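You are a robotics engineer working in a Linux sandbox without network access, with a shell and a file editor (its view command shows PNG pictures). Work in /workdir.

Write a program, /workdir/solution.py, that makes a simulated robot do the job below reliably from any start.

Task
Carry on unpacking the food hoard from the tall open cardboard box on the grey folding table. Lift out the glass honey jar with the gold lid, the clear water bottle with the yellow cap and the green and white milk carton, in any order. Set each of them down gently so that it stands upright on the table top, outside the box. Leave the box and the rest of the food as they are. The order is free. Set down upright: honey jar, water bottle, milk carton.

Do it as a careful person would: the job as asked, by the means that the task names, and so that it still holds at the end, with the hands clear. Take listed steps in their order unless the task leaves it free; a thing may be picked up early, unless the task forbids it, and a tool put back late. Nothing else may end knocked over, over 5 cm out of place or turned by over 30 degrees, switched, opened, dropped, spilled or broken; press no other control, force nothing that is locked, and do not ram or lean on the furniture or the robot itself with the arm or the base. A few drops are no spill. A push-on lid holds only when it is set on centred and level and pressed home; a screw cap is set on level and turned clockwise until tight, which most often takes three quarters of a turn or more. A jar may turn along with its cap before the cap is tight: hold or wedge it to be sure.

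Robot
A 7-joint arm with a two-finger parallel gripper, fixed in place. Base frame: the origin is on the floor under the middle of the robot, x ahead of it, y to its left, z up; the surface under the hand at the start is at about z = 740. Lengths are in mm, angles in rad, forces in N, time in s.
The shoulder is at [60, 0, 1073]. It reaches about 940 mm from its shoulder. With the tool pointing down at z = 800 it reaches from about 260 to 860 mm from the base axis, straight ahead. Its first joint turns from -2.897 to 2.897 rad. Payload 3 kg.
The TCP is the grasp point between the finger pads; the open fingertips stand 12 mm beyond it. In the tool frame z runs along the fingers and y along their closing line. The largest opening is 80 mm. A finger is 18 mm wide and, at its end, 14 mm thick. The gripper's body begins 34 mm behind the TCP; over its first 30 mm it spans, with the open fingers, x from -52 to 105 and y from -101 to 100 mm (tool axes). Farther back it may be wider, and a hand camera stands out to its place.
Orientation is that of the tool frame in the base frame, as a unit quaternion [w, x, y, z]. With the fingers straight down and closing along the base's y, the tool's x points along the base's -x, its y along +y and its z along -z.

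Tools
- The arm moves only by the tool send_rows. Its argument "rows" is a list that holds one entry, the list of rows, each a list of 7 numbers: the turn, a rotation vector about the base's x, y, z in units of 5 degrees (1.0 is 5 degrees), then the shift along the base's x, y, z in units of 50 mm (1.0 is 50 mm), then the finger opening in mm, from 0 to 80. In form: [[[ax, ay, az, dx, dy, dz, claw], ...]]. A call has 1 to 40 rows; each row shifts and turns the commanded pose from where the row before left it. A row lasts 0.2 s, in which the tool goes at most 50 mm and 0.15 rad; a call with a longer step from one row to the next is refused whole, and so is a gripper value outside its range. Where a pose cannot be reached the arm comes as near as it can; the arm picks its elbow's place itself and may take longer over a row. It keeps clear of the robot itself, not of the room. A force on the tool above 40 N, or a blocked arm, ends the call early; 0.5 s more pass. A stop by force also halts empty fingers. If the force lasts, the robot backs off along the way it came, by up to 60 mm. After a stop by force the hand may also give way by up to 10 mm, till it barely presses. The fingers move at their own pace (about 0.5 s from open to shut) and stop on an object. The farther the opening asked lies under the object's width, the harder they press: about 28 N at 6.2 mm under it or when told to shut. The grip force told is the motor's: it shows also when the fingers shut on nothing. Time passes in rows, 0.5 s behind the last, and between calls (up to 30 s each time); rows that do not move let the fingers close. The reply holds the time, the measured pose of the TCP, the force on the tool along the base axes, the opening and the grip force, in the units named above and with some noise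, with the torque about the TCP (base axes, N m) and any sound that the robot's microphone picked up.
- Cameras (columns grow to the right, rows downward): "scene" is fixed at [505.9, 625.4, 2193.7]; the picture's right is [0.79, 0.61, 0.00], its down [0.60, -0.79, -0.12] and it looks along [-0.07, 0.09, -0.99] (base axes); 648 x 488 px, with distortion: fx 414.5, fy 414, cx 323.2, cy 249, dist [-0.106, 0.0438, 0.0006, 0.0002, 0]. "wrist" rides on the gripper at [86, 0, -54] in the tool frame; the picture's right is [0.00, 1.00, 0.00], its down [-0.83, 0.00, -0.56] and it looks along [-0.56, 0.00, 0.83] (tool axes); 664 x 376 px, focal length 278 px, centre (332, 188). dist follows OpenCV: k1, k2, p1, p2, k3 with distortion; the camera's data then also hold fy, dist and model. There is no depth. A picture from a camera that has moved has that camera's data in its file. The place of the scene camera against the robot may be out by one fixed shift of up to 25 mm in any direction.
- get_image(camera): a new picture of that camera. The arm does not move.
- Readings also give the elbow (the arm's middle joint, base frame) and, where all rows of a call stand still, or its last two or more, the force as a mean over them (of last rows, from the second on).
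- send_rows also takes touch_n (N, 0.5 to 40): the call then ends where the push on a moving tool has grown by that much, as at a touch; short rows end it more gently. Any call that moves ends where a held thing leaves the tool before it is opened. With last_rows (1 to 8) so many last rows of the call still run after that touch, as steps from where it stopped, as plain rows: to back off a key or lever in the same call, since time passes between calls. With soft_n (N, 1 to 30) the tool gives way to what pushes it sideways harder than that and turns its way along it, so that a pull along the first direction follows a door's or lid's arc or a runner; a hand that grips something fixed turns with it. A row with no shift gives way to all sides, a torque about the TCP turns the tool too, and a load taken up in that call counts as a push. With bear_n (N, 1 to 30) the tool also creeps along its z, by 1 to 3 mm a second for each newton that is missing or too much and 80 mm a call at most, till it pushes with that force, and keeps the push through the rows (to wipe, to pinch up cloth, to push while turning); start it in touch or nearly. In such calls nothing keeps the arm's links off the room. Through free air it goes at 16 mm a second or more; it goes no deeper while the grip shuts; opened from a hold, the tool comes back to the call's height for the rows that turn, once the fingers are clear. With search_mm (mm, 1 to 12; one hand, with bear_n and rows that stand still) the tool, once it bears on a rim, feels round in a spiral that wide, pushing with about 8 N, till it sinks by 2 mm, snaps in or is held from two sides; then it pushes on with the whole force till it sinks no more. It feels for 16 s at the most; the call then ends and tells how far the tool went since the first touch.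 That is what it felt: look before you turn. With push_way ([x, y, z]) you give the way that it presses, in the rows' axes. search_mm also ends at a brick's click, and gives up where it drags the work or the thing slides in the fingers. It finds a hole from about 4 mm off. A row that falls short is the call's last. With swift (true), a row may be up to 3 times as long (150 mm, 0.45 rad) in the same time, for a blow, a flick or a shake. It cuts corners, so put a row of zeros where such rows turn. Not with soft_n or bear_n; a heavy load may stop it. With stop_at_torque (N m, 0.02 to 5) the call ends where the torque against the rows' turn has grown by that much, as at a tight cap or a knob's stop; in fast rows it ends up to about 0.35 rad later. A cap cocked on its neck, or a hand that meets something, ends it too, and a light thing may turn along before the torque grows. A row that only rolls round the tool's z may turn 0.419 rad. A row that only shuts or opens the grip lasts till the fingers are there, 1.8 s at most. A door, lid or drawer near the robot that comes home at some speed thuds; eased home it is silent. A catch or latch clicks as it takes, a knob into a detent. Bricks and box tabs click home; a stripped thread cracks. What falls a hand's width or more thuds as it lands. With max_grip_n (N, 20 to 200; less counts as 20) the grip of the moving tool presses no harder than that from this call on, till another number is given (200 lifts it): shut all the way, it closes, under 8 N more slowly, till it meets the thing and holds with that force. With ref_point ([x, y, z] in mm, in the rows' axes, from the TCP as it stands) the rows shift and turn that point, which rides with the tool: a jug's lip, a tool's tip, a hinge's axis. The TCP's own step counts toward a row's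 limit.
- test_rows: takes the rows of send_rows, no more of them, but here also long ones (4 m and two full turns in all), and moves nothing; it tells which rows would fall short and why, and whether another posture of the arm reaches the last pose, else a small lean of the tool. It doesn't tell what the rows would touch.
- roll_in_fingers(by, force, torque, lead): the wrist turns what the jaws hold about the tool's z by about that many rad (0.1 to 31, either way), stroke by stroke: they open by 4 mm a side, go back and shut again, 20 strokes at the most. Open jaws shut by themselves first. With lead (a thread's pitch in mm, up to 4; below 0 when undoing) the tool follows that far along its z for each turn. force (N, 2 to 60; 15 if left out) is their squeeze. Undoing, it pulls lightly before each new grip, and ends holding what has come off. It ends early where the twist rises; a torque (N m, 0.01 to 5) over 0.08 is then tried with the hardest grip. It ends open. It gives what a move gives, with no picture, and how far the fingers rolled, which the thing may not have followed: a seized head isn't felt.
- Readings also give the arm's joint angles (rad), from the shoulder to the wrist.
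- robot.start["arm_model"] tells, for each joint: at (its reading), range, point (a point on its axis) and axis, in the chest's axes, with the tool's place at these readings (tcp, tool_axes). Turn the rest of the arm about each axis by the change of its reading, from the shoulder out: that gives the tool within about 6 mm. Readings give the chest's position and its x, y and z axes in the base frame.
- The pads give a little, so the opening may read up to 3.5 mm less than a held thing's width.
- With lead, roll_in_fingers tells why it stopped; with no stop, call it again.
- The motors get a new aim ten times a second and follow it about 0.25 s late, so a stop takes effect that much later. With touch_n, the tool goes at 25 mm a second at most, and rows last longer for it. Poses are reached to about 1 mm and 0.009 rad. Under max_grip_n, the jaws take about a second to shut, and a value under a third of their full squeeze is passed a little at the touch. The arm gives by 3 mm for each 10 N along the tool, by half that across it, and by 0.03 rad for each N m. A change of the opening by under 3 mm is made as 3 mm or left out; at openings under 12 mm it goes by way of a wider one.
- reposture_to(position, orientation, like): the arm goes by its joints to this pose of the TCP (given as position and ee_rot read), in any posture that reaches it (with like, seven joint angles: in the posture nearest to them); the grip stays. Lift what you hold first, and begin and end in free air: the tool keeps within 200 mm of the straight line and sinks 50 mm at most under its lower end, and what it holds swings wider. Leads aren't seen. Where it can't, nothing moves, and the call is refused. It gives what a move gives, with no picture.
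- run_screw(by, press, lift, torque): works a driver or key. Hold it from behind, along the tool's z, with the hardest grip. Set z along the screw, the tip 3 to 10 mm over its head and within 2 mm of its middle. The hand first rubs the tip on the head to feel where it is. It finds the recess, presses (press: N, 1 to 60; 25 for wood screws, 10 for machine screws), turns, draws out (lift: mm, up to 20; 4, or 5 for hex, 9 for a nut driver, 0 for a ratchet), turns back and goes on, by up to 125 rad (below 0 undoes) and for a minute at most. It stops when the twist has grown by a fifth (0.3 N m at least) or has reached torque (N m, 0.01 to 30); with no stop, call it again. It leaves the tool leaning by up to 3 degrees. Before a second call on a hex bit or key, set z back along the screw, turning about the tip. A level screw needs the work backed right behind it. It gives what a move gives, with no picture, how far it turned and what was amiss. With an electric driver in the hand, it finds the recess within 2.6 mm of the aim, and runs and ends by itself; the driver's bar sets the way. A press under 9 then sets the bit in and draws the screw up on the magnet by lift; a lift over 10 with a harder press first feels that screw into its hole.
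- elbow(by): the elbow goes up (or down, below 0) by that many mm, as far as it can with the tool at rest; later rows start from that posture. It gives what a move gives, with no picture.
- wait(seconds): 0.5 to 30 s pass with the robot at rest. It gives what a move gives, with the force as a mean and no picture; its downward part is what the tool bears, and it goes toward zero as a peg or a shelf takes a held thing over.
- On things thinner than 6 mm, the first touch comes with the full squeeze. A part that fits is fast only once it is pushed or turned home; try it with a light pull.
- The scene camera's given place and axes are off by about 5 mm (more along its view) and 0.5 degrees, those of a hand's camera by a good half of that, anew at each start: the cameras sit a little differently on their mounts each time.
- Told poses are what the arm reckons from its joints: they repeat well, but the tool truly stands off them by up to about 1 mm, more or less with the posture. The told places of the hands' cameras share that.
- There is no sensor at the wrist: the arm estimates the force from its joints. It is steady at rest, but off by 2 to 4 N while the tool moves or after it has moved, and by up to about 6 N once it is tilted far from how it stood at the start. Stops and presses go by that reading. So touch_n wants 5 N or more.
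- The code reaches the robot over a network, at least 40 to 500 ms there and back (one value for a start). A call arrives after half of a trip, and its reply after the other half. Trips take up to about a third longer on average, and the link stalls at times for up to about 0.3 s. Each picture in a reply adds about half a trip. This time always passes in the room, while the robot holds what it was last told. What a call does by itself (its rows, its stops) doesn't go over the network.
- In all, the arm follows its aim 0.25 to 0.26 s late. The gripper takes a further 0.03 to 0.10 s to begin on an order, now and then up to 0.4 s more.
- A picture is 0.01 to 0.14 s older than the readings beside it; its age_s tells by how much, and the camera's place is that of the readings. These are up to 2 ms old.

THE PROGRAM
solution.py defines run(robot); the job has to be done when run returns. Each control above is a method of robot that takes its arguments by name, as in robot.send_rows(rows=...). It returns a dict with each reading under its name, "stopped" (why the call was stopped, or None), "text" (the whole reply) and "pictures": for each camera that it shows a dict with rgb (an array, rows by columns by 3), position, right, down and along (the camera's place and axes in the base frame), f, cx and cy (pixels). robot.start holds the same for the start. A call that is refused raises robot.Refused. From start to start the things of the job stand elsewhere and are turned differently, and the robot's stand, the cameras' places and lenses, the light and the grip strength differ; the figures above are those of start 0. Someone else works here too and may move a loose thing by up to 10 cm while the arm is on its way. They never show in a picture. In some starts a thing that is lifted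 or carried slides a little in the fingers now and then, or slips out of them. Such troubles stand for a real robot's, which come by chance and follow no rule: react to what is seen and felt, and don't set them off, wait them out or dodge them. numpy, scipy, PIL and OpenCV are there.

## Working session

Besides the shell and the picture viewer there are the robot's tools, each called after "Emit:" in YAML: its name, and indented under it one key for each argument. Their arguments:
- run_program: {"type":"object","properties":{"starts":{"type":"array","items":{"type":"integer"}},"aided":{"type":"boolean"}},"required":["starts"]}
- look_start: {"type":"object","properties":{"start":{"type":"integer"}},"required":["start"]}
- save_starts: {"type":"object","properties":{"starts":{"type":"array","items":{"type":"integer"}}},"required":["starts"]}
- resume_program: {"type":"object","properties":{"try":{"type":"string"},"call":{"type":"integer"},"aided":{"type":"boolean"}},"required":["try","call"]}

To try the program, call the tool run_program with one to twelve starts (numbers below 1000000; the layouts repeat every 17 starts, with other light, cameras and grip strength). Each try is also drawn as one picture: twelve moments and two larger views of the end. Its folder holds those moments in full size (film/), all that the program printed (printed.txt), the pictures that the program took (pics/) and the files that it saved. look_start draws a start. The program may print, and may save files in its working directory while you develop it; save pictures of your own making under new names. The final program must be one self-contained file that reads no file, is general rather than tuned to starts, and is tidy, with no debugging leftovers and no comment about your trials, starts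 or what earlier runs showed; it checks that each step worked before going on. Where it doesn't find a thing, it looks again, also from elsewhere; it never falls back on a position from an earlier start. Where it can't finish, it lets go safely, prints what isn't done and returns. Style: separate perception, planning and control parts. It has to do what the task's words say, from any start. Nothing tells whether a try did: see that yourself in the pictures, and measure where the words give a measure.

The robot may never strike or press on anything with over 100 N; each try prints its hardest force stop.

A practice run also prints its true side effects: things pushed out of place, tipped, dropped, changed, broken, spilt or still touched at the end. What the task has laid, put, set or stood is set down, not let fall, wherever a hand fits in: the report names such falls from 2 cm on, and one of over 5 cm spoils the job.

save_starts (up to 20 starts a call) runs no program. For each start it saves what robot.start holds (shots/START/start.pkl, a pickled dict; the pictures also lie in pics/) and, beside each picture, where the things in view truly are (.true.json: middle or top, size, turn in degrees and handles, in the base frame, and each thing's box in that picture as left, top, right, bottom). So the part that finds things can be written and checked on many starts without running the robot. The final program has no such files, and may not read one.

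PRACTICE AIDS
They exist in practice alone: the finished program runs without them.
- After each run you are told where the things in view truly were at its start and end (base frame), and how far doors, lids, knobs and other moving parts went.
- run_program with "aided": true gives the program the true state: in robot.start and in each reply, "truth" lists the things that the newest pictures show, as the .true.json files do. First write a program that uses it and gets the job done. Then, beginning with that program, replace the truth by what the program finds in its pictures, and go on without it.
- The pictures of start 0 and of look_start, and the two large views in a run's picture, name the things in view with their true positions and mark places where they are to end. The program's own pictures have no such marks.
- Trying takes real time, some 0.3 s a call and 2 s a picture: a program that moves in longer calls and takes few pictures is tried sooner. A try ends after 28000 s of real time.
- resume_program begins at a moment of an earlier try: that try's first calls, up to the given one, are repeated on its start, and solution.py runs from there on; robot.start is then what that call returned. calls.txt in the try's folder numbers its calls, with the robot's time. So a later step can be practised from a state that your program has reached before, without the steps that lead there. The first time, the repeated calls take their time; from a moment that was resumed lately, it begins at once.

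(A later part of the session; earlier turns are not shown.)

View /workdir/runs/041_start409/film.png

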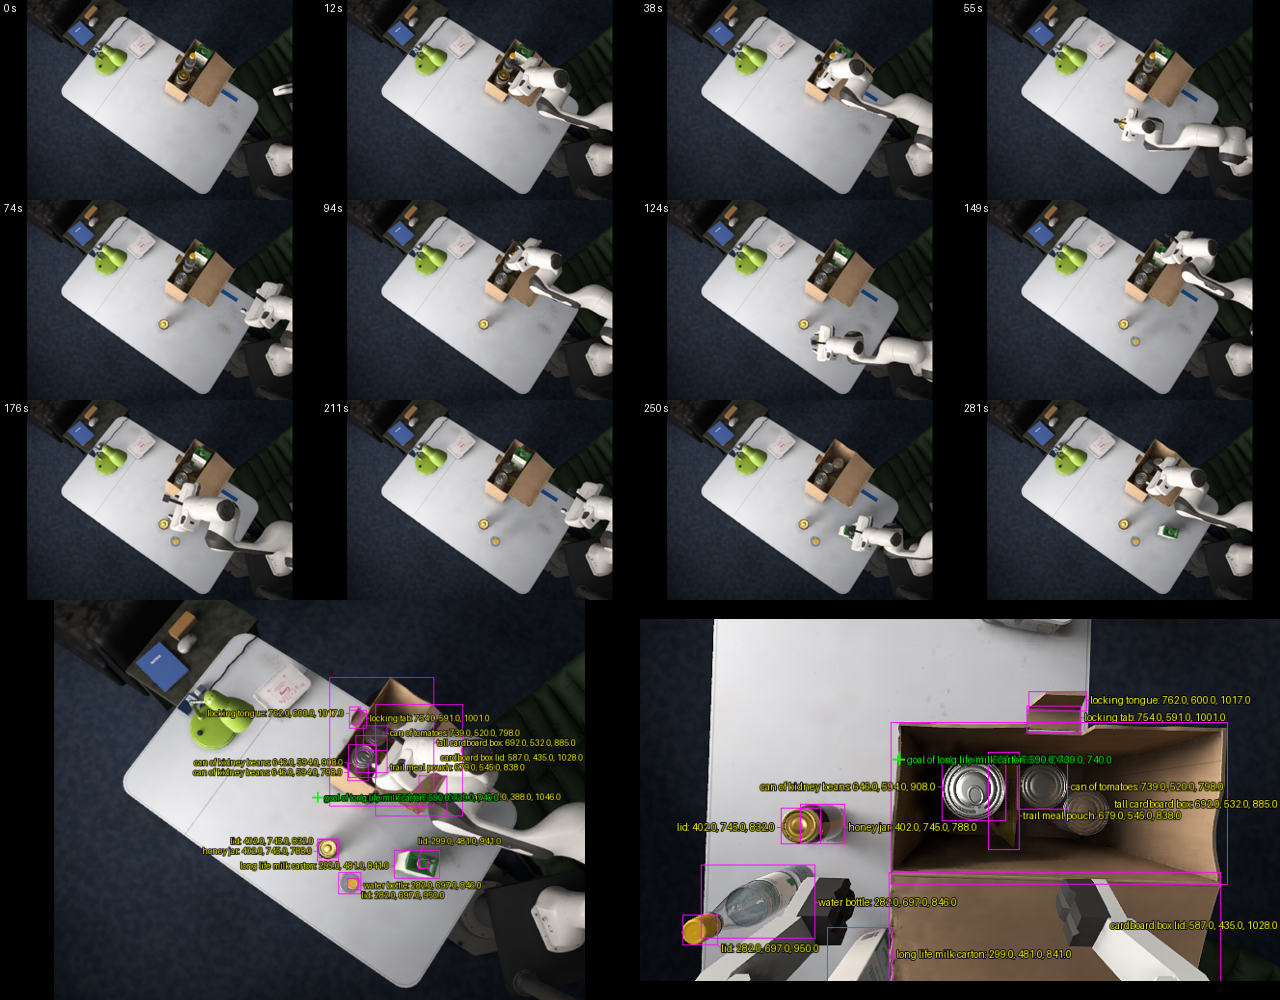

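View /workdir/runs/041_start414/film.png

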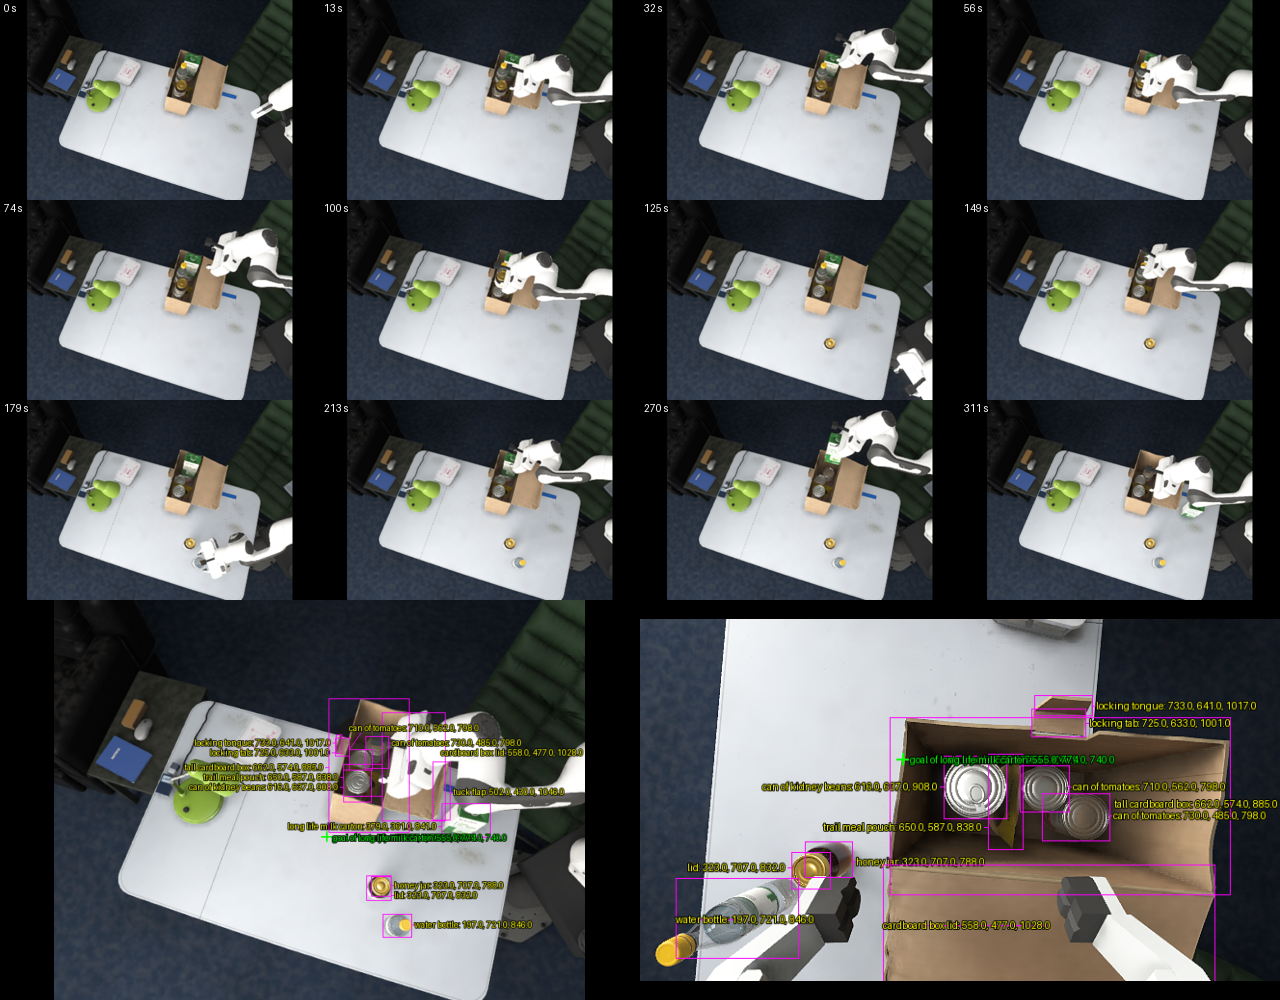

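```bash
cd /workdir; ls runs/041_start409; sed -n 1,200p runs/041_start409/calls.txt | cut -c1-200 | sed -n 20,110p
```

```text
calls.txt
film
film.png
pics
printed.txt
solution.py
20 28.5 s get_image
21 29.8 s reposture_to
22 29.9 s get_image
23 38.2 s send_rows
24 38.4 s get_image
25 40.0 s send_rows
26 44.6 s send_rows
27 46.0 s send_rows
28 48.1 s send_rows
29 50.2 s send_rows
30 55.2 s send_rows
31 59.3 s send_rows
32 60.9 s send_rows
33 66.9 s send_rows
34 68.8 s send_rows
35 71.4 s send_rows
36 74.3 s reposture_to
37 74.4 s get_image
38 77.4 s reposture_to
39 77.5 s get_image
40 80.1 s reposture_to
41 80.2 s get_image
42 81.7 s reposture_to
43 81.8 s get_image
44 84.9 s reposture_to
45 85.0 s get_image
46 87.7 s reposture_to
47 87.8 s get_image
48 89.3 s reposture_to
49 89.4 s get_image
50 93.9 s send_rows
51 94.0 s get_image
52 95.6 s send_rows
53 100.2 s send_rows
54 101.7 s send_rows
55 103.3 s send_rows
56 106.5 s send_rows
57 112.8 s send_rows
58 117.7 s send_rows
59 123.9 s send_rows
60 125.7 s send_rows
61 127.8 s send_rows
62 129.7 s reposture_to
63 129.8 s get_image
64 132.0 s reposture_to
65 132.1 s get_image
66 135.4 s reposture_to
67 135.6 s get_image
68 138.5 s reposture_to
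69 138.7 s get_image
70 140.9 s reposture_to
71 141.0 s get_image
72 143.0 s reposture_to
73 143.1 s get_image
74 144.6 s reposture_to
75 144.7 s get_image
76 148.6 s send_rows
77 148.7 s get_image
78 150.3 s send_rows
79 154.9 s send_rows
80 156.3 s send_rows
81 157.8 s send_rows
82 160.0 s send_rows
83 161.7 s send_rows
84 167.5 s send_rows
85 169.3 s send_rows
86 170.8 s send_rows
87 173.2 s reposture_to
88 173.4 s get_image
89 176.3 s reposture_to
90 176.5 s get_image
91 179.0 s reposture_to
92 179.1 s get_image
93 181.3 s reposture_to
94 181.5 s get_image
95 184.5 s reposture_to
96 184.7 s get_image
97 187.3 s reposture_to
98 187.5 s get_image
99 188.9 s reposture_to
100 189.0 s get_image
101 192.6 s send_rows
102 192.7 s get_image
103 194.3 s send_rows
104 198.9 s send_rows
105 200.4 s send_rows
106 202.0 s send_rows
107 203.4 s send_rows
108 205.2 s send_rows
109 207.1 s send_rows
110 208.3 s send_rows
```

Emit:
run_program:
  starts: [420,421,422,423,424,1021,1022,1023,1026,1035,2055,3061]
  aided: false

```text
start 420: the program ran to its end; ended at 226 s after 119 calls; force stops 0; side effects: none; picture: runs/042_start420/film.png
truly, at the start (base frame, mm): honey jar middle [655.0, 91.0, 1011.0], turned 180.0 degrees; folding table top [890.0, 155.0, 740.0], turned -180.0 degrees; water bottle middle [675.0, -26.0, 960.0], turned 180.0 degrees; long life milk carton middle [635.0, -94.0, 955.0], turned -180.0 degrees; tuck flap middle [435.0, 28.0, 1047.0], turned to 3.0 degrees (shut 0.0, open 90.0); lid middle [655.0, 91.0, 1056.0], turned -180.0 degrees; cardboard box lid middle [508.0, 21.0, 1029.0], turned to 180.1 degrees (shut 0.0, open 180.0); lid middle [675.0, -26.0, 1063.0], turned 180.0 degrees
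truly, at the end (base frame, mm): honey jar middle [679.0, 401.0, 788.0], turned 157.0 degrees; folding table top [890.0, 155.0, 740.0], turned -180.0 degrees; water bottle middle [780.0, 300.0, 846.0], turned -154.0 degrees; long life milk carton middle [519.0, 361.0, 841.0], turned 173.0 degrees; lid middle [519.0, 361.0, 941.0], turned 173.0 degrees; tuck flap middle [435.0, 28.0, 1047.0], turned to 3.0 degrees (shut 0.0, open 90.0); cardboard box lid middle [508.0, 21.0, 1028.0], turned to 180.4 degrees (shut 0.0, open 180.0); lid middle [780.0, 300.0, 950.0], turned -154.0 degrees; lid middle [679.0, 401.0, 832.0], turned 157.0 degrees; can of kidney beans middle [661.0, 93.0, 908.0], turned -70.0 degrees
truly, parts that move: tuck flap turns from 0 (shut) to 90 (open) degrees: 3 at the start, 3 to 3 on the way, 3 at the end; cardboard box lid turns from 0 (shut) to 180 (open) degrees: 180.1 at the start, 180.1 to 180.4 on the way, 180.4 at the end; locking tongue turns from 0 (shut) to 60 (open) degrees: -6 at the start, -6 to -6 on the way, -6 at the end; locking tab turns from 0 (shut) to 90 (open) degrees: -0 at the start, -0.1 to -0 on the way, -0.1 at the end
Done: the honey jar, the water bottle and the milk carton stand on the table.

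start 421: the program ran to its end; ended at 242 s after 130 calls; force stops 0; side effects: none; picture: runs/042_start421/film.png
truly, at the start (base frame, mm): honey jar middle [501.0, 448.0, 1011.0], turned -135.0 degrees; folding table top [590.0, 739.0, 740.0], turned -135.0 degrees; water bottle middle [598.0, 380.0, 960.0], turned -135.0 degrees; long life milk carton middle [619.0, 303.0, 955.0], turned -135.0 degrees; tuck flap middle [390.0, 248.0, 1047.0], turned to 3.0 degrees (shut 0.0, open 90.0); cardboard box lid middle [447.0, 295.0, 1029.0], turned to 180.1 degrees (shut 0.0, open 180.0); lid middle [501.0, 448.0, 1056.0], turned -135.0 degrees
truly, at the end (base frame, mm): honey jar middle [300.0, 701.0, 788.0], turned -140.0 degrees; folding table top [590.0, 739.0, 740.0], turned -135.0 degrees; water bottle middle [439.0, 681.0, 846.0], turned -108.0 degrees; long life milk carton middle [161.0, 641.0, 841.0], turned -144.0 degrees; lid middle [161.0, 641.0, 941.0], turned -144.0 degrees; lid middle [300.0, 701.0, 832.0], turned -140.0 degrees; lid middle [439.0, 681.0, 950.0], turned -108.0 degrees
truly, parts that move: tuck flap turns from 0 (shut) to 90 (open) degrees: 3 at the start, 3 to 3 on the way, 3 at the end; cardboard box lid turns from 0 (shut) to 180 (open) degrees: 180.1 at the start, 180.1 to 180.3 on the way, 180.3 at the end; locking tongue turns from 0 (shut) to 60 (open) degrees: -6 at the start, -6 to -6 on the way, -6 at the end; locking tab turns from 0 (shut) to 90 (open) degrees: -0 at the start, -0 to -0 on the way, -0 at the end
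Done: the honey jar, the water bottle and the milk carton stand on the table.

start 422: the program ran to its end; ended at 219 s after 116 calls; force stops 0; side effects: none; picture: runs/042_start422/film.png
truly, at the start (base frame, mm): honey jar middle [544.0, 491.0, 1011.0], turned -135.0 degrees; folding table top [590.0, 739.0, 740.0], turned -135.0 degrees; water bottle middle [641.0, 422.0, 960.0], turned -135.0 degrees; long life milk carton middle [661.0, 345.0, 955.0], turned -135.0 degrees; tuck flap middle [433.0, 290.0, 1047.0], turned to 3.0 degrees (shut 0.0, open 90.0); cardboard box lid middle [489.0, 337.0, 1029.0], turned to 180.1 degrees (shut 0.0, open 180.0); lid middle [661.0, 345.0, 1054.0], turned -135.0 degrees; lid middle [641.0, 422.0, 1063.0], turned -135.0 degrees; lid middle [544.0, 491.0, 1056.0], turned -135.0 degrees
truly, at the end (base frame, mm): honey jar middle [302.0, 620.0, 788.0], turned -142.0 degrees; folding table top [590.0, 739.0, 740.0], turned -135.0 degrees; water bottle middle [434.0, 704.0, 846.0], turned -149.0 degrees; long life milk carton middle [241.0, 740.0, 841.0], turned -148.0 degrees; cardboard box lid middle [489.0, 337.0, 1028.0], turned to 180.3 degrees (shut 0.0, open 180.0); tuck flap middle [433.0, 290.0, 1047.0], turned to 3.0 degrees (shut 0.0, open 90.0); locking tongue middle [664.0, 501.0, 1017.0], turned to -6.0 degrees (shut 0.0, open 60.0); locking tab middle [655.0, 493.0, 1001.0], turned to -0.0 degrees (shut 0.0, open 90.0); can of kidney beans middle [547.0, 496.0, 908.0], turned -25.0 degrees; lid middle [434.0, 704.0, 950.0], turned -149.0 degrees; tall cardboard box middle [593.0, 433.0, 885.0], turned -135.0 degrees; trail meal pouch middle [580.0, 446.0, 838.0], turned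 -135.0 degrees; can of kidney beans middle [548.0, 496.0, 798.0], turned -95.0 degrees; can of tomatoes middle [641.0, 422.0, 798.0], turned -135.0 degrees; lid middle [302.0, 620.0, 832.0], turned -142.0 degrees; can of tomatoes middle [661.0, 345.0, 798.0], turned -135.0 degrees
truly, parts that move: tuck flap turns from 0 (shut) to 90 (open) degrees: 3 at the start, 3 to 3 on the way, 3 at the end; cardboard box lid turns from 0 (shut) to 180 (open) degrees: 180.1 at the start, 180.1 to 180.3 on the way, 180.3 at the end; locking tongue turns from 0 (shut) to 60 (open) degrees: -6 at the start, -6 to -6 on the way, -6 at the end; locking tab turns from 0 (shut) to 90 (open) degrees: -0 at the start, -0 to -0 on the way, -0 at the end
Done: the honey jar, the water bottle and the milk carton stand on the table.

start 423: the program ran to its end; ended at 330 s after 162 calls; force stops 0; side effects: none; picture: runs/042_start423/film.png
truly, at the start (base frame, mm): honey jar middle [-12.0, 778.0, 1011.0], turned -90.0 degrees; folding table top [-155.0, 890.0, 740.0], turned -90.0 degrees; water bottle middle [105.0, 798.0, 960.0], turned -90.0 degrees; long life milk carton middle [174.0, 758.0, 955.0], turned -90.0 degrees; tuck flap middle [51.0, 558.0, 1047.0], turned to 3.0 degrees (shut 0.0, open 90.0); cardboard box lid middle [58.0, 631.0, 1029.0], turned to 180.1 degrees (shut 0.0, open 180.0); lid middle [174.0, 758.0, 1054.0], turned -90.0 degrees
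truly, at the end (base frame, mm): honey jar middle [-277.0, 582.0, 788.0], turned -70.0 degrees; folding table top [-155.0, 890.0, 740.0], turned -90.0 degrees; water bottle middle [-321.0, 701.0, 846.0], turned -60.0 degrees; long life milk carton middle [-399.0, 519.0, 841.0], turned -48.0 degrees; cardboard box lid middle [58.0, 631.0, 1028.0], turned to 180.4 degrees (shut 0.0, open 180.0); locking tongue middle [65.0, 871.0, 1017.0], turned to -6.0 degrees (shut 0.0, open 60.0); tuck flap middle [51.0, 558.0, 1047.0], turned to 3.0 degrees (shut 0.0, open 90.0); locking tab middle [65.0, 859.0, 1001.0], turned to -0.0 degrees (shut 0.0, open 90.0); can of kidney beans middle [-13.0, 785.0, 908.0], turned 20.0 degrees; tall cardboard box middle [63.0, 773.0, 885.0], turned -90.0 degrees; trail meal pouch middle [45.0, 773.0, 838.0], turned -90.0 degrees; lid middle [-321.0, 701.0, 950.0], turned -60.0 degrees; can of kidney beans middle [-13.0, 785.0, 798.0], turned -50.0 degrees; can of tomatoes middle [105.0, 798.0, 798.0], turned -90.0 degrees; can of tomatoes middle [174.0, 758.0, 798.0], turned -90.0 degrees
truly, parts that move: tuck flap turns from 0 (shut) to 90 (open) degrees: 3 at the start, 3 to 3 on the way, 3 at the end; cardboard box lid turns from 0 (shut) to 180 (open) degrees: 180.1 at the start, 180.1 to 180.4 on the way, 180.4 at the end; locking tab turns from 0 (shut) to 90 (open) degrees: -0 at the start, -0 to -0 on the way, -0 at the end; locking tongue turns from 0 (shut) to 60 (open) degrees: -6 at the start, -6 to -6 on the way, -6 at the end
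Done: the honey jar, the water bottle and the milk carton stand on the table.

start 424: the program ran to its end; ended at 225 s after 116 calls; force stops 0; side effects: none; picture: runs/042_start424/film.png
truly, at the start (base frame, mm): honey jar middle [573.0, 590.0, 1011.0], turned -135.0 degrees; folding table top [590.0, 810.0, 740.0], turned -135.0 degrees; water bottle middle [670.0, 522.0, 960.0], turned -135.0 degrees; long life milk carton middle [690.0, 445.0, 955.0], turned -135.0 degrees; tuck flap middle [462.0, 390.0, 1047.0], turned to 3.0 degrees (shut 0.0, open 90.0); cardboard box lid middle [518.0, 437.0, 1029.0], turned to 180.1 degrees (shut 0.0, open 180.0); lid middle [573.0, 590.0, 1056.0], turned -135.0 degrees; lid middle [690.0, 445.0, 1054.0], turned -135.0 degrees; lid middle [670.0, 522.0, 1063.0], turned -135.0 degrees
truly, at the end (base frame, mm): honey jar middle [220.0, 724.0, 788.0], turned -111.0 degrees; folding table top [590.0, 810.0, 740.0], turned -135.0 degrees; water bottle middle [342.0, 780.0, 846.0], turned -107.0 degrees; long life milk carton middle [180.0, 539.0, 841.0], turned -103.0 degrees; cardboard box lid middle [518.0, 437.0, 1028.0], turned to 180.4 degrees (shut 0.0, open 180.0); tuck flap middle [462.0, 390.0, 1047.0], turned to 3.0 degrees (shut 0.0, open 90.0); locking tongue middle [693.0, 601.0, 1017.0], turned to -6.0 degrees (shut 0.0, open 60.0); locking tab middle [684.0, 593.0, 1001.0], turned to -0.1 degrees (shut 0.0, open 90.0); can of kidney beans middle [576.0, 595.0, 908.0], turned -25.0 degrees; tall cardboard box middle [622.0, 533.0, 885.0], turned -135.0 degrees; lid middle [342.0, 780.0, 950.0], turned -107.0 degrees; trail meal pouch middle [609.0, 546.0, 838.0], turned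 -135.0 degrees; can of tomatoes middle [670.0, 522.0, 798.0], turned -135.0 degrees; lid middle [180.0, 539.0, 941.0], turned -103.0 degrees; can of tomatoes middle [690.0, 445.0, 798.0], turned -135.0 degrees
truly, parts that move: tuck flap turns from 0 (shut) to 90 (open) degrees: 3 at the start, 3 to 3 on the way, 3 at the end; cardboard box lid turns from 0 (shut) to 180 (open) degrees: 180.1 at the start, 180.1 to 180.4 on the way, 180.4 at the end; locking tongue turns from 0 (shut) to 60 (open) degrees: -6 at the start, -6 to -6 on the way, -6 at the end; locking tab turns from 0 (shut) to 90 (open) degrees: -0 at the start, -0.1 to -0 on the way, -0.1 at the end
Done: the honey jar, the water bottle and the milk carton stand on the table.

start 1021: the program ran to its end; ended at 223 s after 126 calls; force stops 0; side effects: none; picture: runs/042_start1021/film.png
truly, at the start (base frame, mm): honey jar middle [642.0, 589.0, 1011.0], turned -135.0 degrees; folding table top [590.0, 739.0, 740.0], turned -135.0 degrees; water bottle middle [739.0, 520.0, 960.0], turned -135.0 degrees; long life milk carton middle [759.0, 443.0, 955.0], turned -135.0 degrees; tuck flap middle [531.0, 389.0, 1047.0], turned to 3.0 degrees (shut 0.0, open 90.0); cardboard box lid middle [587.0, 435.0, 1029.0], turned to 180.1 degrees (shut 0.0, open 180.0); lid middle [642.0, 589.0, 1056.0], turned -135.0 degrees
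truly, at the end (base frame, mm): honey jar middle [404.0, 745.0, 788.0], turned -116.0 degrees; folding table top [590.0, 739.0, 740.0], turned -135.0 degrees; water bottle middle [281.0, 680.0, 846.0], turned -100.0 degrees; long life milk carton middle [361.0, 362.0, 841.0], turned -130.0 degrees; cardboard box lid middle [587.0, 435.0, 1028.0], turned to 180.4 degrees (shut 0.0, open 180.0); tuck flap middle [531.0, 389.0, 1047.0], turned to 3.0 degrees (shut 0.0, open 90.0); locking tongue middle [762.0, 600.0, 1017.0], turned to -6.0 degrees (shut 0.0, open 60.0); locking tab middle [754.0, 591.0, 1001.0], turned to -0.1 degrees (shut 0.0, open 90.0); can of kidney beans middle [645.0, 594.0, 908.0], turned -25.0 degrees; tall cardboard box middle [691.0, 532.0, 885.0], turned -135.0 degrees; trail meal pouch middle [679.0, 545.0, 838.0], turned -135.0 degrees; can of kidney beans middle [646.0, 594.0, 798.0], turned -95.0 degrees; lid middle [281.0, 680.0, 950.0], turned -100.0 degrees; can of tomatoes middle [739.0, 521.0, 798.0], turned -135.0 degrees; lid middle [404.0, 745.0, 832.0], turned -116.0 degrees; can of tomatoes middle [759.0, 444.0, 798.0], turned -135.0 degrees
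truly, parts that move: tuck flap turns from 0 (shut) to 90 (open) degrees: 3 at the start, 3 to 3 on the way, 3 at the end; cardboard box lid turns from 0 (shut) to 180 (open) degrees: 180.1 at the start, 180.1 to 180.4 on the way, 180.4 at the end; locking tongue turns from 0 (shut) to 60 (open) degrees: -6 at the start, -6 to -6 on the way, -6 at the end; locking tab turns from 0 (shut) to 90 (open) degrees: -0 at the start, -0.1 to -0 on the way, -0.1 at the end
Done: the honey jar, the water bottle and the milk carton stand on the table.

start 1022: the program ran to its end; ended at 225 s after 113 calls; force stops 0; side effects: none; picture: runs/042_start1022/film.png
truly, at the start (base frame, mm): honey jar middle [-12.0, 737.0, 1011.0], turned -90.0 degrees; folding table top [-155.0, 890.0, 740.0], turned -90.0 degrees; water bottle middle [105.0, 757.0, 960.0], turned -90.0 degrees; long life milk carton middle [174.0, 717.0, 955.0], turned -90.0 degrees; tuck flap middle [51.0, 517.0, 1047.0], turned to 3.0 degrees (shut 0.0, open 90.0); cardboard box lid middle [58.0, 590.0, 1029.0], turned to 180.1 degrees (shut 0.0, open 180.0); lid middle [-12.0, 737.0, 1056.0], turned -90.0 degrees; lid middle [105.0, 757.0, 1063.0], turned -90.0 degrees; lid middle [174.0, 717.0, 1054.0], turned -90.0 degrees; can of kidney beans middle [-13.0, 743.0, 908.0], turned 20.0 degrees; locking tab middle [65.0, 818.0, 1001.0], turned to -0.0 degrees (shut 0.0, open 90.0); locking tongue middle [65.0, 830.0, 1017.0], turned to -6.0 degrees (shut 0.0, open 60.0); tall cardboard box middle [63.0, 732.0, 885.0], turned -90.0 degrees; trail meal pouch middle [45.0, 732.0, 838.0], turned -90.0 degrees
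truly, at the end (base frame, mm): honey jar middle [-362.0, 640.0, 788.0], turned -91.0 degrees; folding table top [-155.0, 890.0, 740.0], turned -90.0 degrees; water bottle middle [-363.0, 801.0, 846.0], turned 1.0 degrees; long life milk carton middle [-240.0, 739.0, 841.0], turned -67.0 degrees; cardboard box lid middle [58.0, 590.0, 1028.0], turned to 180.3 degrees (shut 0.0, open 180.0); locking tongue middle [65.0, 830.0, 1017.0], turned to -6.0 degrees (shut 0.0, open 60.0); tuck flap middle [51.0, 517.0, 1047.0], turned to 3.0 degrees (shut 0.0, open 90.0); locking tab middle [65.0, 818.0, 1001.0], turned to -0.0 degrees (shut 0.0, open 90.0); can of kidney beans middle [-13.0, 743.0, 908.0], turned 20.0 degrees; lid middle [-240.0, 739.0, 941.0], turned -67.0 degrees; tall cardboard box middle [63.0, 732.0, 885.0], turned -90.0 degrees; trail meal pouch middle [45.0, 732.0, 838.0], turned -90.0 degrees; can of kidney beans middle [-13.0, 744.0, 798.0], turned -50.0 degrees; can of tomatoes middle [105.0, 757.0, 798.0], turned -90.0 degrees; lid middle [-363.0, 801.0, 950.0], turned 1.0 degrees; can of tomatoes middle [174.0, 717.0, 798.0], turned -90.0 degrees
truly, parts that move: tuck flap turns from 0 (shut) to 90 (open) degrees: 3 at the start, 3 to 3 on the way, 3 at the end; cardboard box lid turns from 0 (shut) to 180 (open) degrees: 180.1 at the start, 180.1 to 180.3 on the way, 180.3 at the end; locking tab turns from 0 (shut) to 90 (open) degrees: -0 at the start, -0 to -0 on the way, -0 at the end; locking tongue turns from 0 (shut) to 60 (open) degrees: -6 at the start, -6 to -6 on the way, -6 at the end
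Done: the honey jar, the water bottle and the milk carton stand on the table.

start 1023: the program ran to its end; ended at 306 s after 161 calls; force stops 0; side effects: none; picture: runs/042_start1023/film.png
truly, at the start (base frame, mm): honey jar middle [225.0, -812.0, 1011.0], turned 0.0 degrees; folding table top [160.0, -955.0, 740.0], turned 0.0 degrees; water bottle middle [205.0, -695.0, 960.0], turned 0.0 degrees; long life milk carton middle [245.0, -627.0, 955.0], turned 0.0 degrees; lid middle [245.0, -627.0, 1054.0], turned 0.0 degrees; lid middle [205.0, -695.0, 1063.0], turned 0.0 degrees; locking tongue middle [132.0, -735.0, 1017.0], turned to -6.0 degrees (shut 0.0, open 60.0); locking tab middle [144.0, -735.0, 1001.0], turned to -0.0 degrees (shut 0.0, open 90.0); lid middle [225.0, -812.0, 1056.0], turned 0.0 degrees; cardboard box lid middle [372.0, -742.0, 1029.0], turned to 180.1 degrees (shut 0.0, open 180.0)
truly, at the end (base frame, mm): honey jar middle [682.0, -645.0, 788.0], turned 33.0 degrees; folding table top [160.0, -955.0, 740.0], turned 0.0 degrees; water bottle middle [-41.0, -823.0, 846.0], turned -18.0 degrees; long life milk carton middle [20.0, -681.0, 841.0], turned -3.0 degrees; locking tongue middle [132.0, -735.0, 1017.0], turned to -6.0 degrees (shut 0.0, open 60.0); locking tab middle [144.0, -735.0, 1001.0], turned to -0.1 degrees (shut 0.0, open 90.0); cardboard box lid middle [372.0, -742.0, 1028.0], turned to 180.6 degrees (shut 0.0, open 180.0); tuck flap middle [445.0, -749.0, 1046.0], turned to 3.0 degrees (shut 0.0, open 90.0); can of kidney beans middle [219.0, -813.0, 908.0], turned 110.0 degrees; tall cardboard box middle [230.0, -737.0, 885.0], turned 0.0 degrees; lid middle [20.0, -681.0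, 941.0], turned -3.0 degrees; lid middle [-41.0, -823.0, 950.0], turned -18.0 degrees; trail meal pouch middle [230.0, -755.0, 838.0], turned 0.0 degrees; can of tomatoes middle [205.0, -695.0, 798.0], turned 0.0 degrees; can of tomatoes middle [245.0, -626.0, 798.0], turned 0.0 degrees
truly, parts that move: locking tongue turns from 0 (shut) to 60 (open) degrees: -6 at the start, -6 to -6 on the way, -6 at the end; locking tab turns from 0 (shut) to 90 (open) degrees: -0 at the start, -0.1 to -0 on the way, -0.1 at the end; cardboard box lid turns from 0 (shut) to 180 (open) degrees: 180.1 at the start, 180.1 to 180.6 on the way, 180.6 at the end; tuck flap turns from 0 (shut) to 90 (open) degrees: 3 at the start, 3 to 3 on the way, 3 at the end; lamp shade turns from -50 (shut) to 40 (open) degrees: 0 at the start, 0 to 0 on the way, 0 at the end; lamp gooseneck turns from -70 (shut) to 70 (open) degrees: -0 at the start, -0 to -0 on the way, -0 at the end; lamp neck turns from -35 (shut) to 30 (open) degrees: 0.2 at the start, 0.2 to 0.2 on the way, 0.2 at the end
The honey jar slipped out of the fingers; looking for it.
Done: the honey jar, the water bottle and the milk carton stand on the table.

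start 1026: the program ran to its end; ended at 266 s after 127 calls; force stops 0; side effects: none; picture: runs/042_start1026/film.png
truly, at the start (base frame, mm): honey jar middle [613.0, 631.0, 1011.0], turned -135.0 degrees; folding table top [555.0, 774.0, 740.0], turned -135.0 degrees; water bottle middle [710.0, 562.0, 960.0], turned -135.0 degrees; long life milk carton middle [730.0, 485.0, 955.0], turned -135.0 degrees; tuck flap middle [502.0, 430.0, 1047.0], turned to 3.0 degrees (shut 0.0, open 90.0); cardboard box lid middle [558.0, 477.0, 1029.0], turned to 180.1 degrees (shut 0.0, open 180.0); lid middle [730.0, 485.0, 1054.0], turned -135.0 degrees; lid middle [613.0, 631.0, 1056.0], turned -135.0 degrees; lid middle [710.0, 562.0, 1063.0], turned -135.0 degrees
truly, at the end (base frame, mm): honey jar middle [362.0, 829.0, 788.0], turned -111.0 degrees; folding table top [555.0, 774.0, 740.0], turned -135.0 degrees; water bottle middle [301.0, 703.0, 846.0], turned -119.0 degrees; long life milk carton middle [382.0, 362.0, 841.0], turned -132.0 degrees; cardboard box lid middle [558.0, 477.0, 1028.0], turned to 180.4 degrees (shut 0.0, open 180.0); tuck flap middle [502.0, 430.0, 1047.0], turned to 3.0 degrees (shut 0.0, open 90.0); locking tongue middle [733.0, 641.0, 1017.0], turned to -6.0 degrees (shut 0.0, open 60.0); locking tab middle [725.0, 633.0, 1001.0], turned to -0.1 degrees (shut 0.0, open 90.0); can of kidney beans middle [617.0, 636.0, 908.0], turned -25.0 degrees; tall cardboard box middle [663.0, 573.0, 885.0], turned -135.0 degrees; lid middle [301.0, 703.0, 950.0], turned -119.0 degrees; trail meal pouch middle [650.0, 586.0, 838.0], turned -135.0 degrees; lid middle [382.0, 362.0, 941.0], turned -132.0 degrees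; can of tomatoes middle [710.0, 562.0, 798.0], turned -135.0 degrees; can of tomatoes middle [730.0, 485.0, 798.0], turned -135.0 degrees
truly, parts that move: tuck flap turns from 0 (shut) to 90 (open) degrees: 3 at the start, 3 to 3 on the way, 3 at the end; cardboard box lid turns from 0 (shut) to 180 (open) degrees: 180.1 at the start, 180.1 to 180.4 on the way, 180.4 at the end; locking tongue turns from 0 (shut) to 60 (open) degrees: -6 at the start, -6 to -6 on the way, -6 at the end; locking tab turns from 0 (shut) to 90 (open) degrees: -0 at the start, -0.1 to -0 on the way, -0.1 at the end
Done: the honey jar, the water bottle and the milk carton stand on the table.

start 1035: the program ran to its end; ended at 250 s after 127 calls; force stops 0; side effects: none; picture: runs/042_start1035/film.png
truly, at the start (base frame, mm): honey jar middle [-12.0, 778.0, 1011.0], turned -90.0 degrees; folding table top [-155.0, 890.0, 740.0], turned -90.0 degrees; water bottle middle [105.0, 798.0, 960.0], turned -90.0 degrees; long life milk carton middle [173.0, 758.0, 955.0], turned -90.0 degrees; tuck flap middle [51.0, 558.0, 1047.0], turned to 3.0 degrees (shut 0.0, open 90.0); cardboard box lid middle [58.0, 631.0, 1029.0], turned to 180.1 degrees (shut 0.0, open 180.0)
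truly, at the end (base frame, mm): honey jar middle [-285.0, 582.0, 788.0], turned -69.0 degrees; folding table top [-155.0, 890.0, 740.0], turned -90.0 degrees; water bottle middle [-422.0, 559.0, 846.0], turned -48.0 degrees; long life milk carton middle [-363.0, 742.0, 841.0], turned -60.0 degrees; cardboard box lid middle [58.0, 631.0, 1028.0], turned to 180.4 degrees (shut 0.0, open 180.0); locking tongue middle [65.0, 871.0, 1017.0], turned to -6.0 degrees (shut 0.0, open 60.0); locking tab middle [65.0, 859.0, 1001.0], turned to -0.1 degrees (shut 0.0, open 90.0); tuck flap middle [51.0, 558.0, 1047.0], turned to 3.0 degrees (shut 0.0, open 90.0); can of kidney beans middle [-14.0, 785.0, 908.0], turned 20.0 degrees; tall cardboard box middle [63.0, 773.0, 885.0], turned -90.0 degrees; trail meal pouch middle [45.0, 773.0, 838.0], turned -90.0 degrees; can of tomatoes middle [173.0, 758.0, 798.0], turned -90.0 degrees; can of tomatoes middle [105.0, 799.0, 798.0], turned -90.0 degrees; can of kidney beans middle [-13.0, 785.0, 798.0], turned -50.0 degrees
truly, parts that move: tuck flap turns from 0 (shut) to 90 (open) degrees: 3 at the start, 3 to 3 on the way, 3 at the end; cardboard box lid turns from 0 (shut) to 180 (open) degrees: 180.1 at the start, 180.1 to 180.4 on the way, 180.4 at the end; locking tongue turns from 0 (shut) to 60 (open) degrees: -6 at the start, -6 to -6 on the way, -6 at the end; locking tab turns from 0 (shut) to 90 (open) degrees: -0 at the start, -0.1 to -0 on the way, -0.1 at the end
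Done: the honey jar, the water bottle and the milk carton stand on the table.

start 2055: the program ran to its end; ended at 292 s after 137 calls; force stops 0; side effects: none; picture: runs/042_start2055/film.png
truly, at the start (base frame, mm): honey jar middle [-12.0, 778.0, 1011.0], turned -90.0 degrees; folding table top [-155.0, 890.0, 740.0], turned -90.0 degrees; water bottle middle [105.0, 798.0, 960.0], turned -90.0 degrees; long life milk carton middle [174.0, 758.0, 955.0], turned -90.0 degrees; tuck flap middle [51.0, 558.0, 1047.0], turned to 3.0 degrees (shut 0.0, open 90.0)
truly, at the end (base frame, mm): honey jar middle [-283.0, 642.0, 788.0], turned -71.0 degrees; folding table top [-155.0, 890.0, 740.0], turned -90.0 degrees; water bottle middle [-383.0, 720.0, 846.0], turned -56.0 degrees; long life milk carton middle [-401.0, 579.0, 841.0], turned -51.0 degrees; cardboard box lid middle [58.0, 631.0, 1028.0], turned to 180.4 degrees (shut 0.0, open 180.0); locking tongue middle [65.0, 871.0, 1017.0], turned to -6.0 degrees (shut 0.0, open 60.0); tuck flap middle [51.0, 558.0, 1047.0], turned to 3.0 degrees (shut 0.0, open 90.0); locking tab middle [65.0, 859.0, 1001.0], turned to -0.1 degrees (shut 0.0, open 90.0); can of kidney beans middle [-13.0, 785.0, 908.0], turned 20.0 degrees; tall cardboard box middle [63.0, 773.0, 885.0], turned -90.0 degrees; trail meal pouch middle [45.0, 773.0, 838.0], turned -90.0 degrees; can of kidney beans middle [-13.0, 785.0, 798.0], turned -50.0 degrees; can of tomatoes middle [105.0, 798.0, 798.0], turned -90.0 degrees; lid middle [-383.0, 720.0, 950.0], turned -56.0 degrees; can of tomatoes middle [174.0, 758.0, 798.0], turned -90.0 degrees; lid middle [-283.0, 642.0, 832.0], turned -71.0 degrees
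truly, parts that move: tuck flap turns from 0 (shut) to 90 (open) degrees: 3 at the start, 3 to 3 on the way, 3 at the end; cardboard box lid turns from 0 (shut) to 180 (open) degrees: 180.1 at the start, 180.1 to 180.4 on the way, 180.4 at the end; locking tongue turns from 0 (shut) to 60 (open) degrees: -6 at the start, -6 to -6 on the way, -6 at the end; locking tab turns from 0 (shut) to 90 (open) degrees: -0 at the start, -0.1 to -0 on the way, -0.1 at the end
Done: the honey jar, the water bottle and the milk carton stand on the table.

start 3061: the program ran to its end; ended at 309 s after 152 calls; force stops 0; side effects: none; picture: runs/042_start3061/film.png
truly, at the start (base frame, mm): honey jar middle [642.0, 589.0, 1011.0], turned -135.0 degrees; folding table top [590.0, 739.0, 740.0], turned -135.0 degrees; water bottle middle [739.0, 520.0, 960.0], turned -135.0 degrees; long life milk carton middle [759.0, 443.0, 955.0], turned -135.0 degrees; tuck flap middle [531.0, 389.0, 1047.0], turned to 3.0 degrees (shut 0.0, open 90.0); cardboard box lid middle [587.0, 435.0, 1029.0], turned to 180.1 degrees (shut 0.0, open 180.0)
truly, at the end (base frame, mm): honey jar middle [403.0, 746.0, 788.0], turned -116.0 degrees; folding table top [590.0, 739.0, 740.0], turned -135.0 degrees; water bottle middle [299.0, 681.0, 846.0], turned -102.0 degrees; long life milk carton middle [300.0, 482.0, 841.0], turned -117.0 degrees; cardboard box lid middle [587.0, 435.0, 1028.0], turned to 180.7 degrees (shut 0.0, open 180.0); tuck flap middle [531.0, 388.0, 1046.0], turned to 3.0 degrees (shut 0.0, open 90.0); locking tongue middle [762.0, 600.0, 1017.0], turned to -6.0 degrees (shut 0.0, open 60.0); locking tab middle [754.0, 591.0, 1001.0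], turned to -0.1 degrees (shut 0.0, open 90.0); can of kidney beans middle [646.0, 594.0, 908.0], turned -25.0 degrees; tall cardboard box middle [691.0, 532.0, 885.0], turned -135.0 degrees; trail meal pouch middle [678.0, 545.0, 838.0], turned -135.0 degrees; lid middle [300.0, 482.0, 941.0], turned -117.0 degrees; lid middle [299.0, 681.0, 950.0], turned -102.0 degrees; can of tomatoes middle [739.0, 521.0, 798.0], turned -135.0 degrees; lid middle [403.0, 746.0, 832.0], turned -116.0 degrees; can of tomatoes middle [759.0, 444.0, 798.0], turned -135.0 degrees
truly, parts that move: tuck flap turns from 0 (shut) to 90 (open) degrees: 3 at the start, 3 to 3 on the way, 3 at the end; cardboard box lid turns from 0 (shut) to 180 (open) degrees: 180.1 at the start, 180.1 to 180.7 on the way, 180.7 at the end; locking tongue turns from 0 (shut) to 60 (open) degrees: -6 at the start, -6 to -6 on the way, -6 at the end; locking tab turns from 0 (shut) to 90 (open) degrees: -0 at the start, -0.1 to -0 on the way, -0.1 at the end
Done: the honey jar, the water bottle and the milk carton stand on the table.
```

View /workdir/runs/042_start1023/film.png

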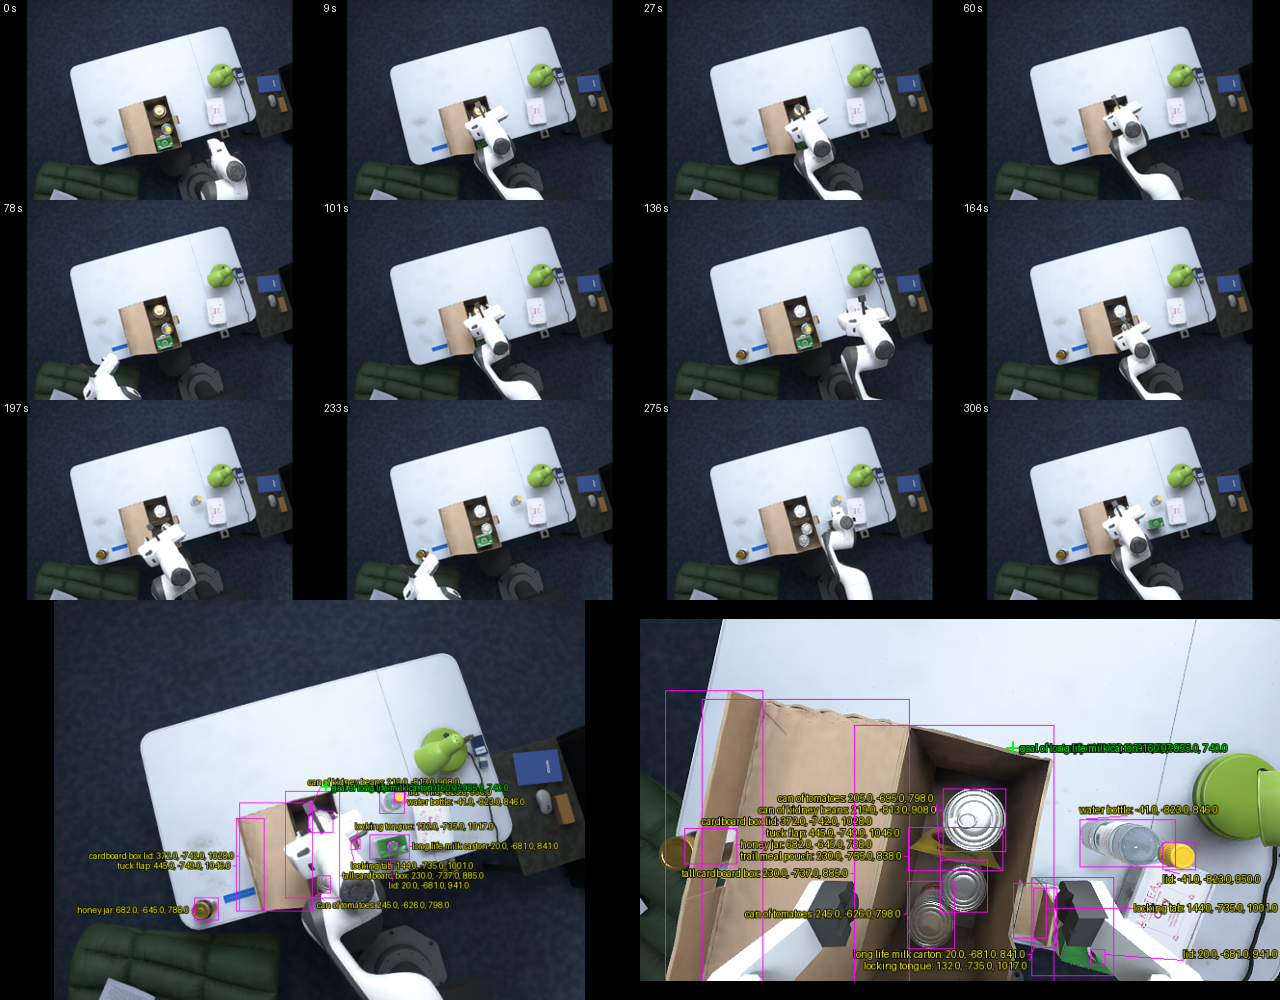

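View /workdir/runs/042_start423/film.png

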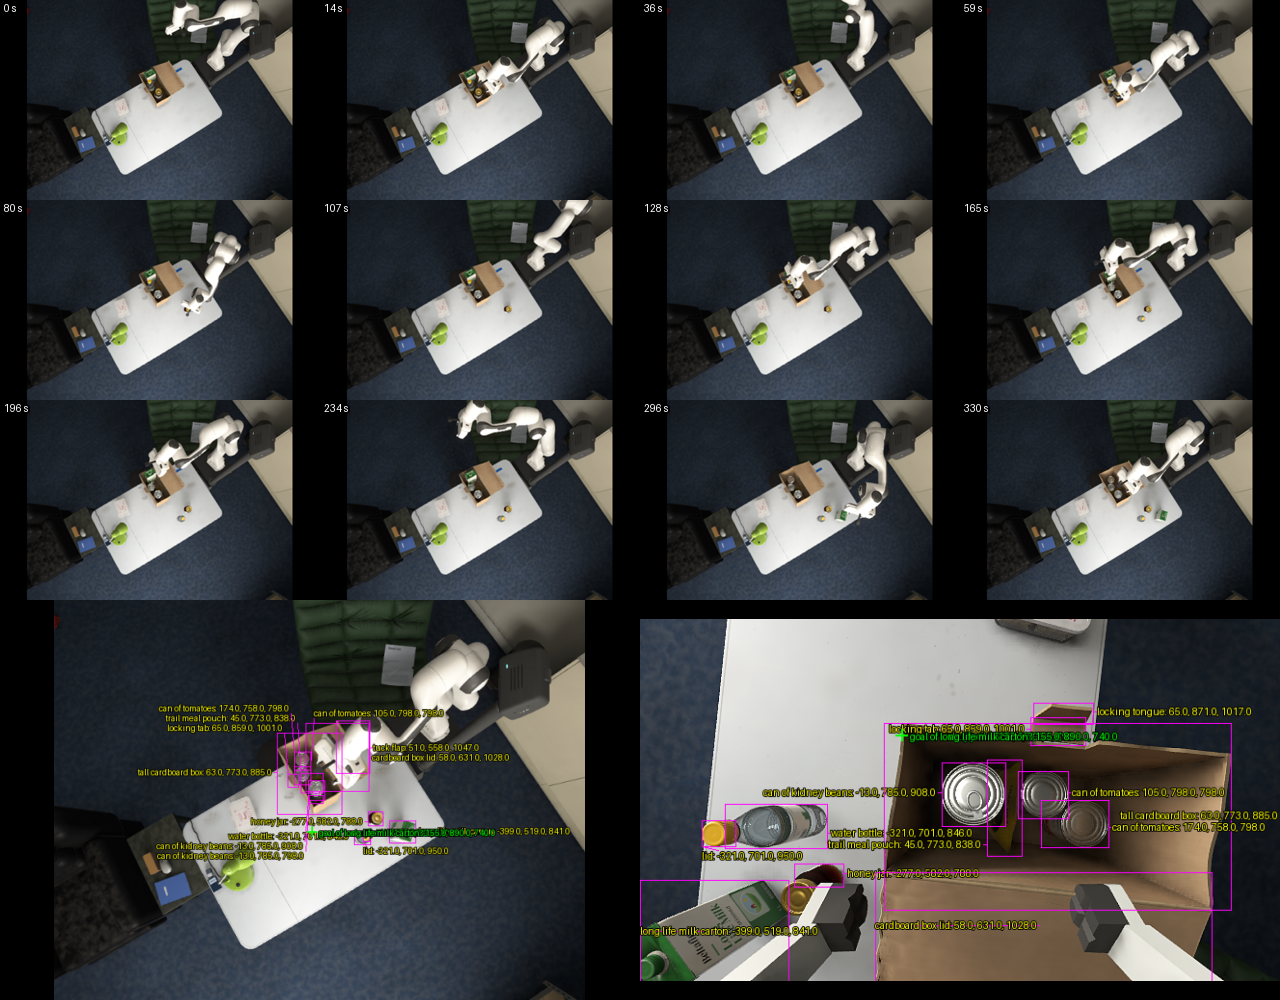

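```bash
cd /workdir; for d in runs/041_* runs/042_*; do echo "$d: $(cat $d/printed.txt | tr '\n' '|' | cut -c1-200)"; cmp $d/solution.py solution.py; done; grep -n -i -E "open\(|import os|pickle|json|truth|debug|TODO|trial|start [0-9]" solution.py; awk 'length>120' solution.py | wc -l; sed -n 785,820p solution.py
```

```text
runs/041_start408: Done: the honey jar, the water bottle and the milk carton stand on the table.|
runs/041_start409: The milk carton slipped out of the fingers; looking for it.|Done: the honey jar, the water bottle and the milk carton stand on the table.|
runs/041_start410: Done: the honey jar, the water bottle and the milk carton stand on the table.|
runs/041_start411: Done: the honey jar, the water bottle and the milk carton stand on the table.|
runs/041_start412: Done: the honey jar, the water bottle and the milk carton stand on the table.|
runs/041_start413: Done: the honey jar, the water bottle and the milk carton stand on the table.|
runs/041_start414: The honey jar slipped out of the fingers; looking for it.|Done: the honey jar, the water bottle and the milk carton stand on the table.|
runs/041_start415: Done: the honey jar, the water bottle and the milk carton stand on the table.|
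runs/041_start416: Done: the honey jar, the water bottle and the milk carton stand on the table.|
runs/041_start417: Done: the honey jar, the water bottle and the milk carton stand on the table.|
runs/041_start418: Done: the honey jar, the water bottle and the milk carton stand on the table.|
runs/041_start419: Done: the honey jar, the water bottle and the milk carton stand on the table.|
runs/042_start1021: Done: the honey jar, the water bottle and the milk carton stand on the table.|
runs/042_start1022: Done: the honey jar, the water bottle and the milk carton stand on the table.|
runs/042_start1023: The honey jar slipped out of the fingers; looking for it.|Done: the honey jar, the water bottle and the milk carton stand on the table.|
runs/042_start1026: Done: the honey jar, the water bottle and the milk carton stand on the table.|
runs/042_start1035: Done: the honey jar, the water bottle and the milk carton stand on the table.|
runs/042_start2055: Done: the honey jar, the water bottle and the milk carton stand on the table.|
runs/042_start3061: Done: the honey jar, the water bottle and the milk carton stand on the table.|
runs/042_start420: Done: the honey jar, the water bottle and the milk carton stand on the table.|
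runs/042_start421: Done: the honey jar, the water bottle and the milk carton stand on the table.|
runs/042_start422: Done: the honey jar, the water bottle and the milk carton stand on the table.|
runs/042_start423: Done: the honey jar, the water bottle and the milk carton stand on the table.|
runs/042_start424: Done: the honey jar, the water bottle and the milk carton stand on the table.|
274:            trials = offset + step * np.array(list(itertools.product(range(-count, count + 1), repeat=3)))
275:            shifts = rotation.apply(trials)[:, None]
278:            offset = trials[np.argmax(np.sqrt(np.maximum(contrast, 0)).sum(1))]
342:        def misfit(trial, start=parameters, edges=edges):
343:            return np.concatenate([np.sum((view.project(outline(trial, view, start)[0][index]) - pixels) * normals, 1)
0
        poses = np.linspace(start, goal, count)
        poses[:, :2] = self.arm.shoulder[:2] + (np.linspace(*radii, count)[:, None]
                                                * heading_vector(np.linspace(*bearings, count))[:, :2])
        return list(poses[1:])

    def is_near_post(self, pose):
        return self.arm.bearing(pose) > max(self.CLEAR_OF_POST.values()) + 0.05

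    def away_from_post(self, pose):
        """Waypoints that swing a pose, as it is, round to a bearing well clear of the post."""
        turn = min(min(self.CLEAR_OF_POST.values()) - self.arm.bearing(pose), 0.0)
        offset = Rotation.from_rotvec(turn * UP).apply(pose[:3] - self.arm.shoulder)
        return self.swing(pose, np.array([*(self.arm.shoulder + offset), pose[3] + turn, pose[4]]), 0.15)

    def over_the_post(self):
        return [np.array([*(self.arm.shoulder + distance * heading_vector(bearing) + height * UP), bearing, lean])
                for bearing, distance, height, lean in self.OVER_THE_POST]

    def table_spots(self, table):
        """A few spots from over which all the free table within reach is seen."""
        free = table.spots(45.0)[0]
        distance = np.linalg.norm(free - self.arm.shoulder[:2], axis=1)
        free = free[(distance > self.WORK_RING[0]) & (distance < self.WORK_RING[1])]
        covers = np.linalg.norm(free[:, None] - free, axis=2) < self.VIEW_RADIUS
        unseen, spots = np.ones(len(free), bool), []
        while unseen.sum() > 2 and len(spots) < self.MOST_VIEWS:
            group = unseen & covers[np.argmax(covers[:, unseen].sum(1))]
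            spots.append(free[group].mean(0))
            unseen &= ~group
        return spots

    def side_spot(self, clutter, box):
        """A spot beyond the nearest clutter, from which its depth shows; None if all of it is out of reach."""
        distances = [np.linalg.norm(part.top[:2] - self.arm.shoulder[:2]) - part.radius for part in clutter]
        if min(distances, default=np.inf) > self.WORK_RING[1] + 100.0:
            return None
```

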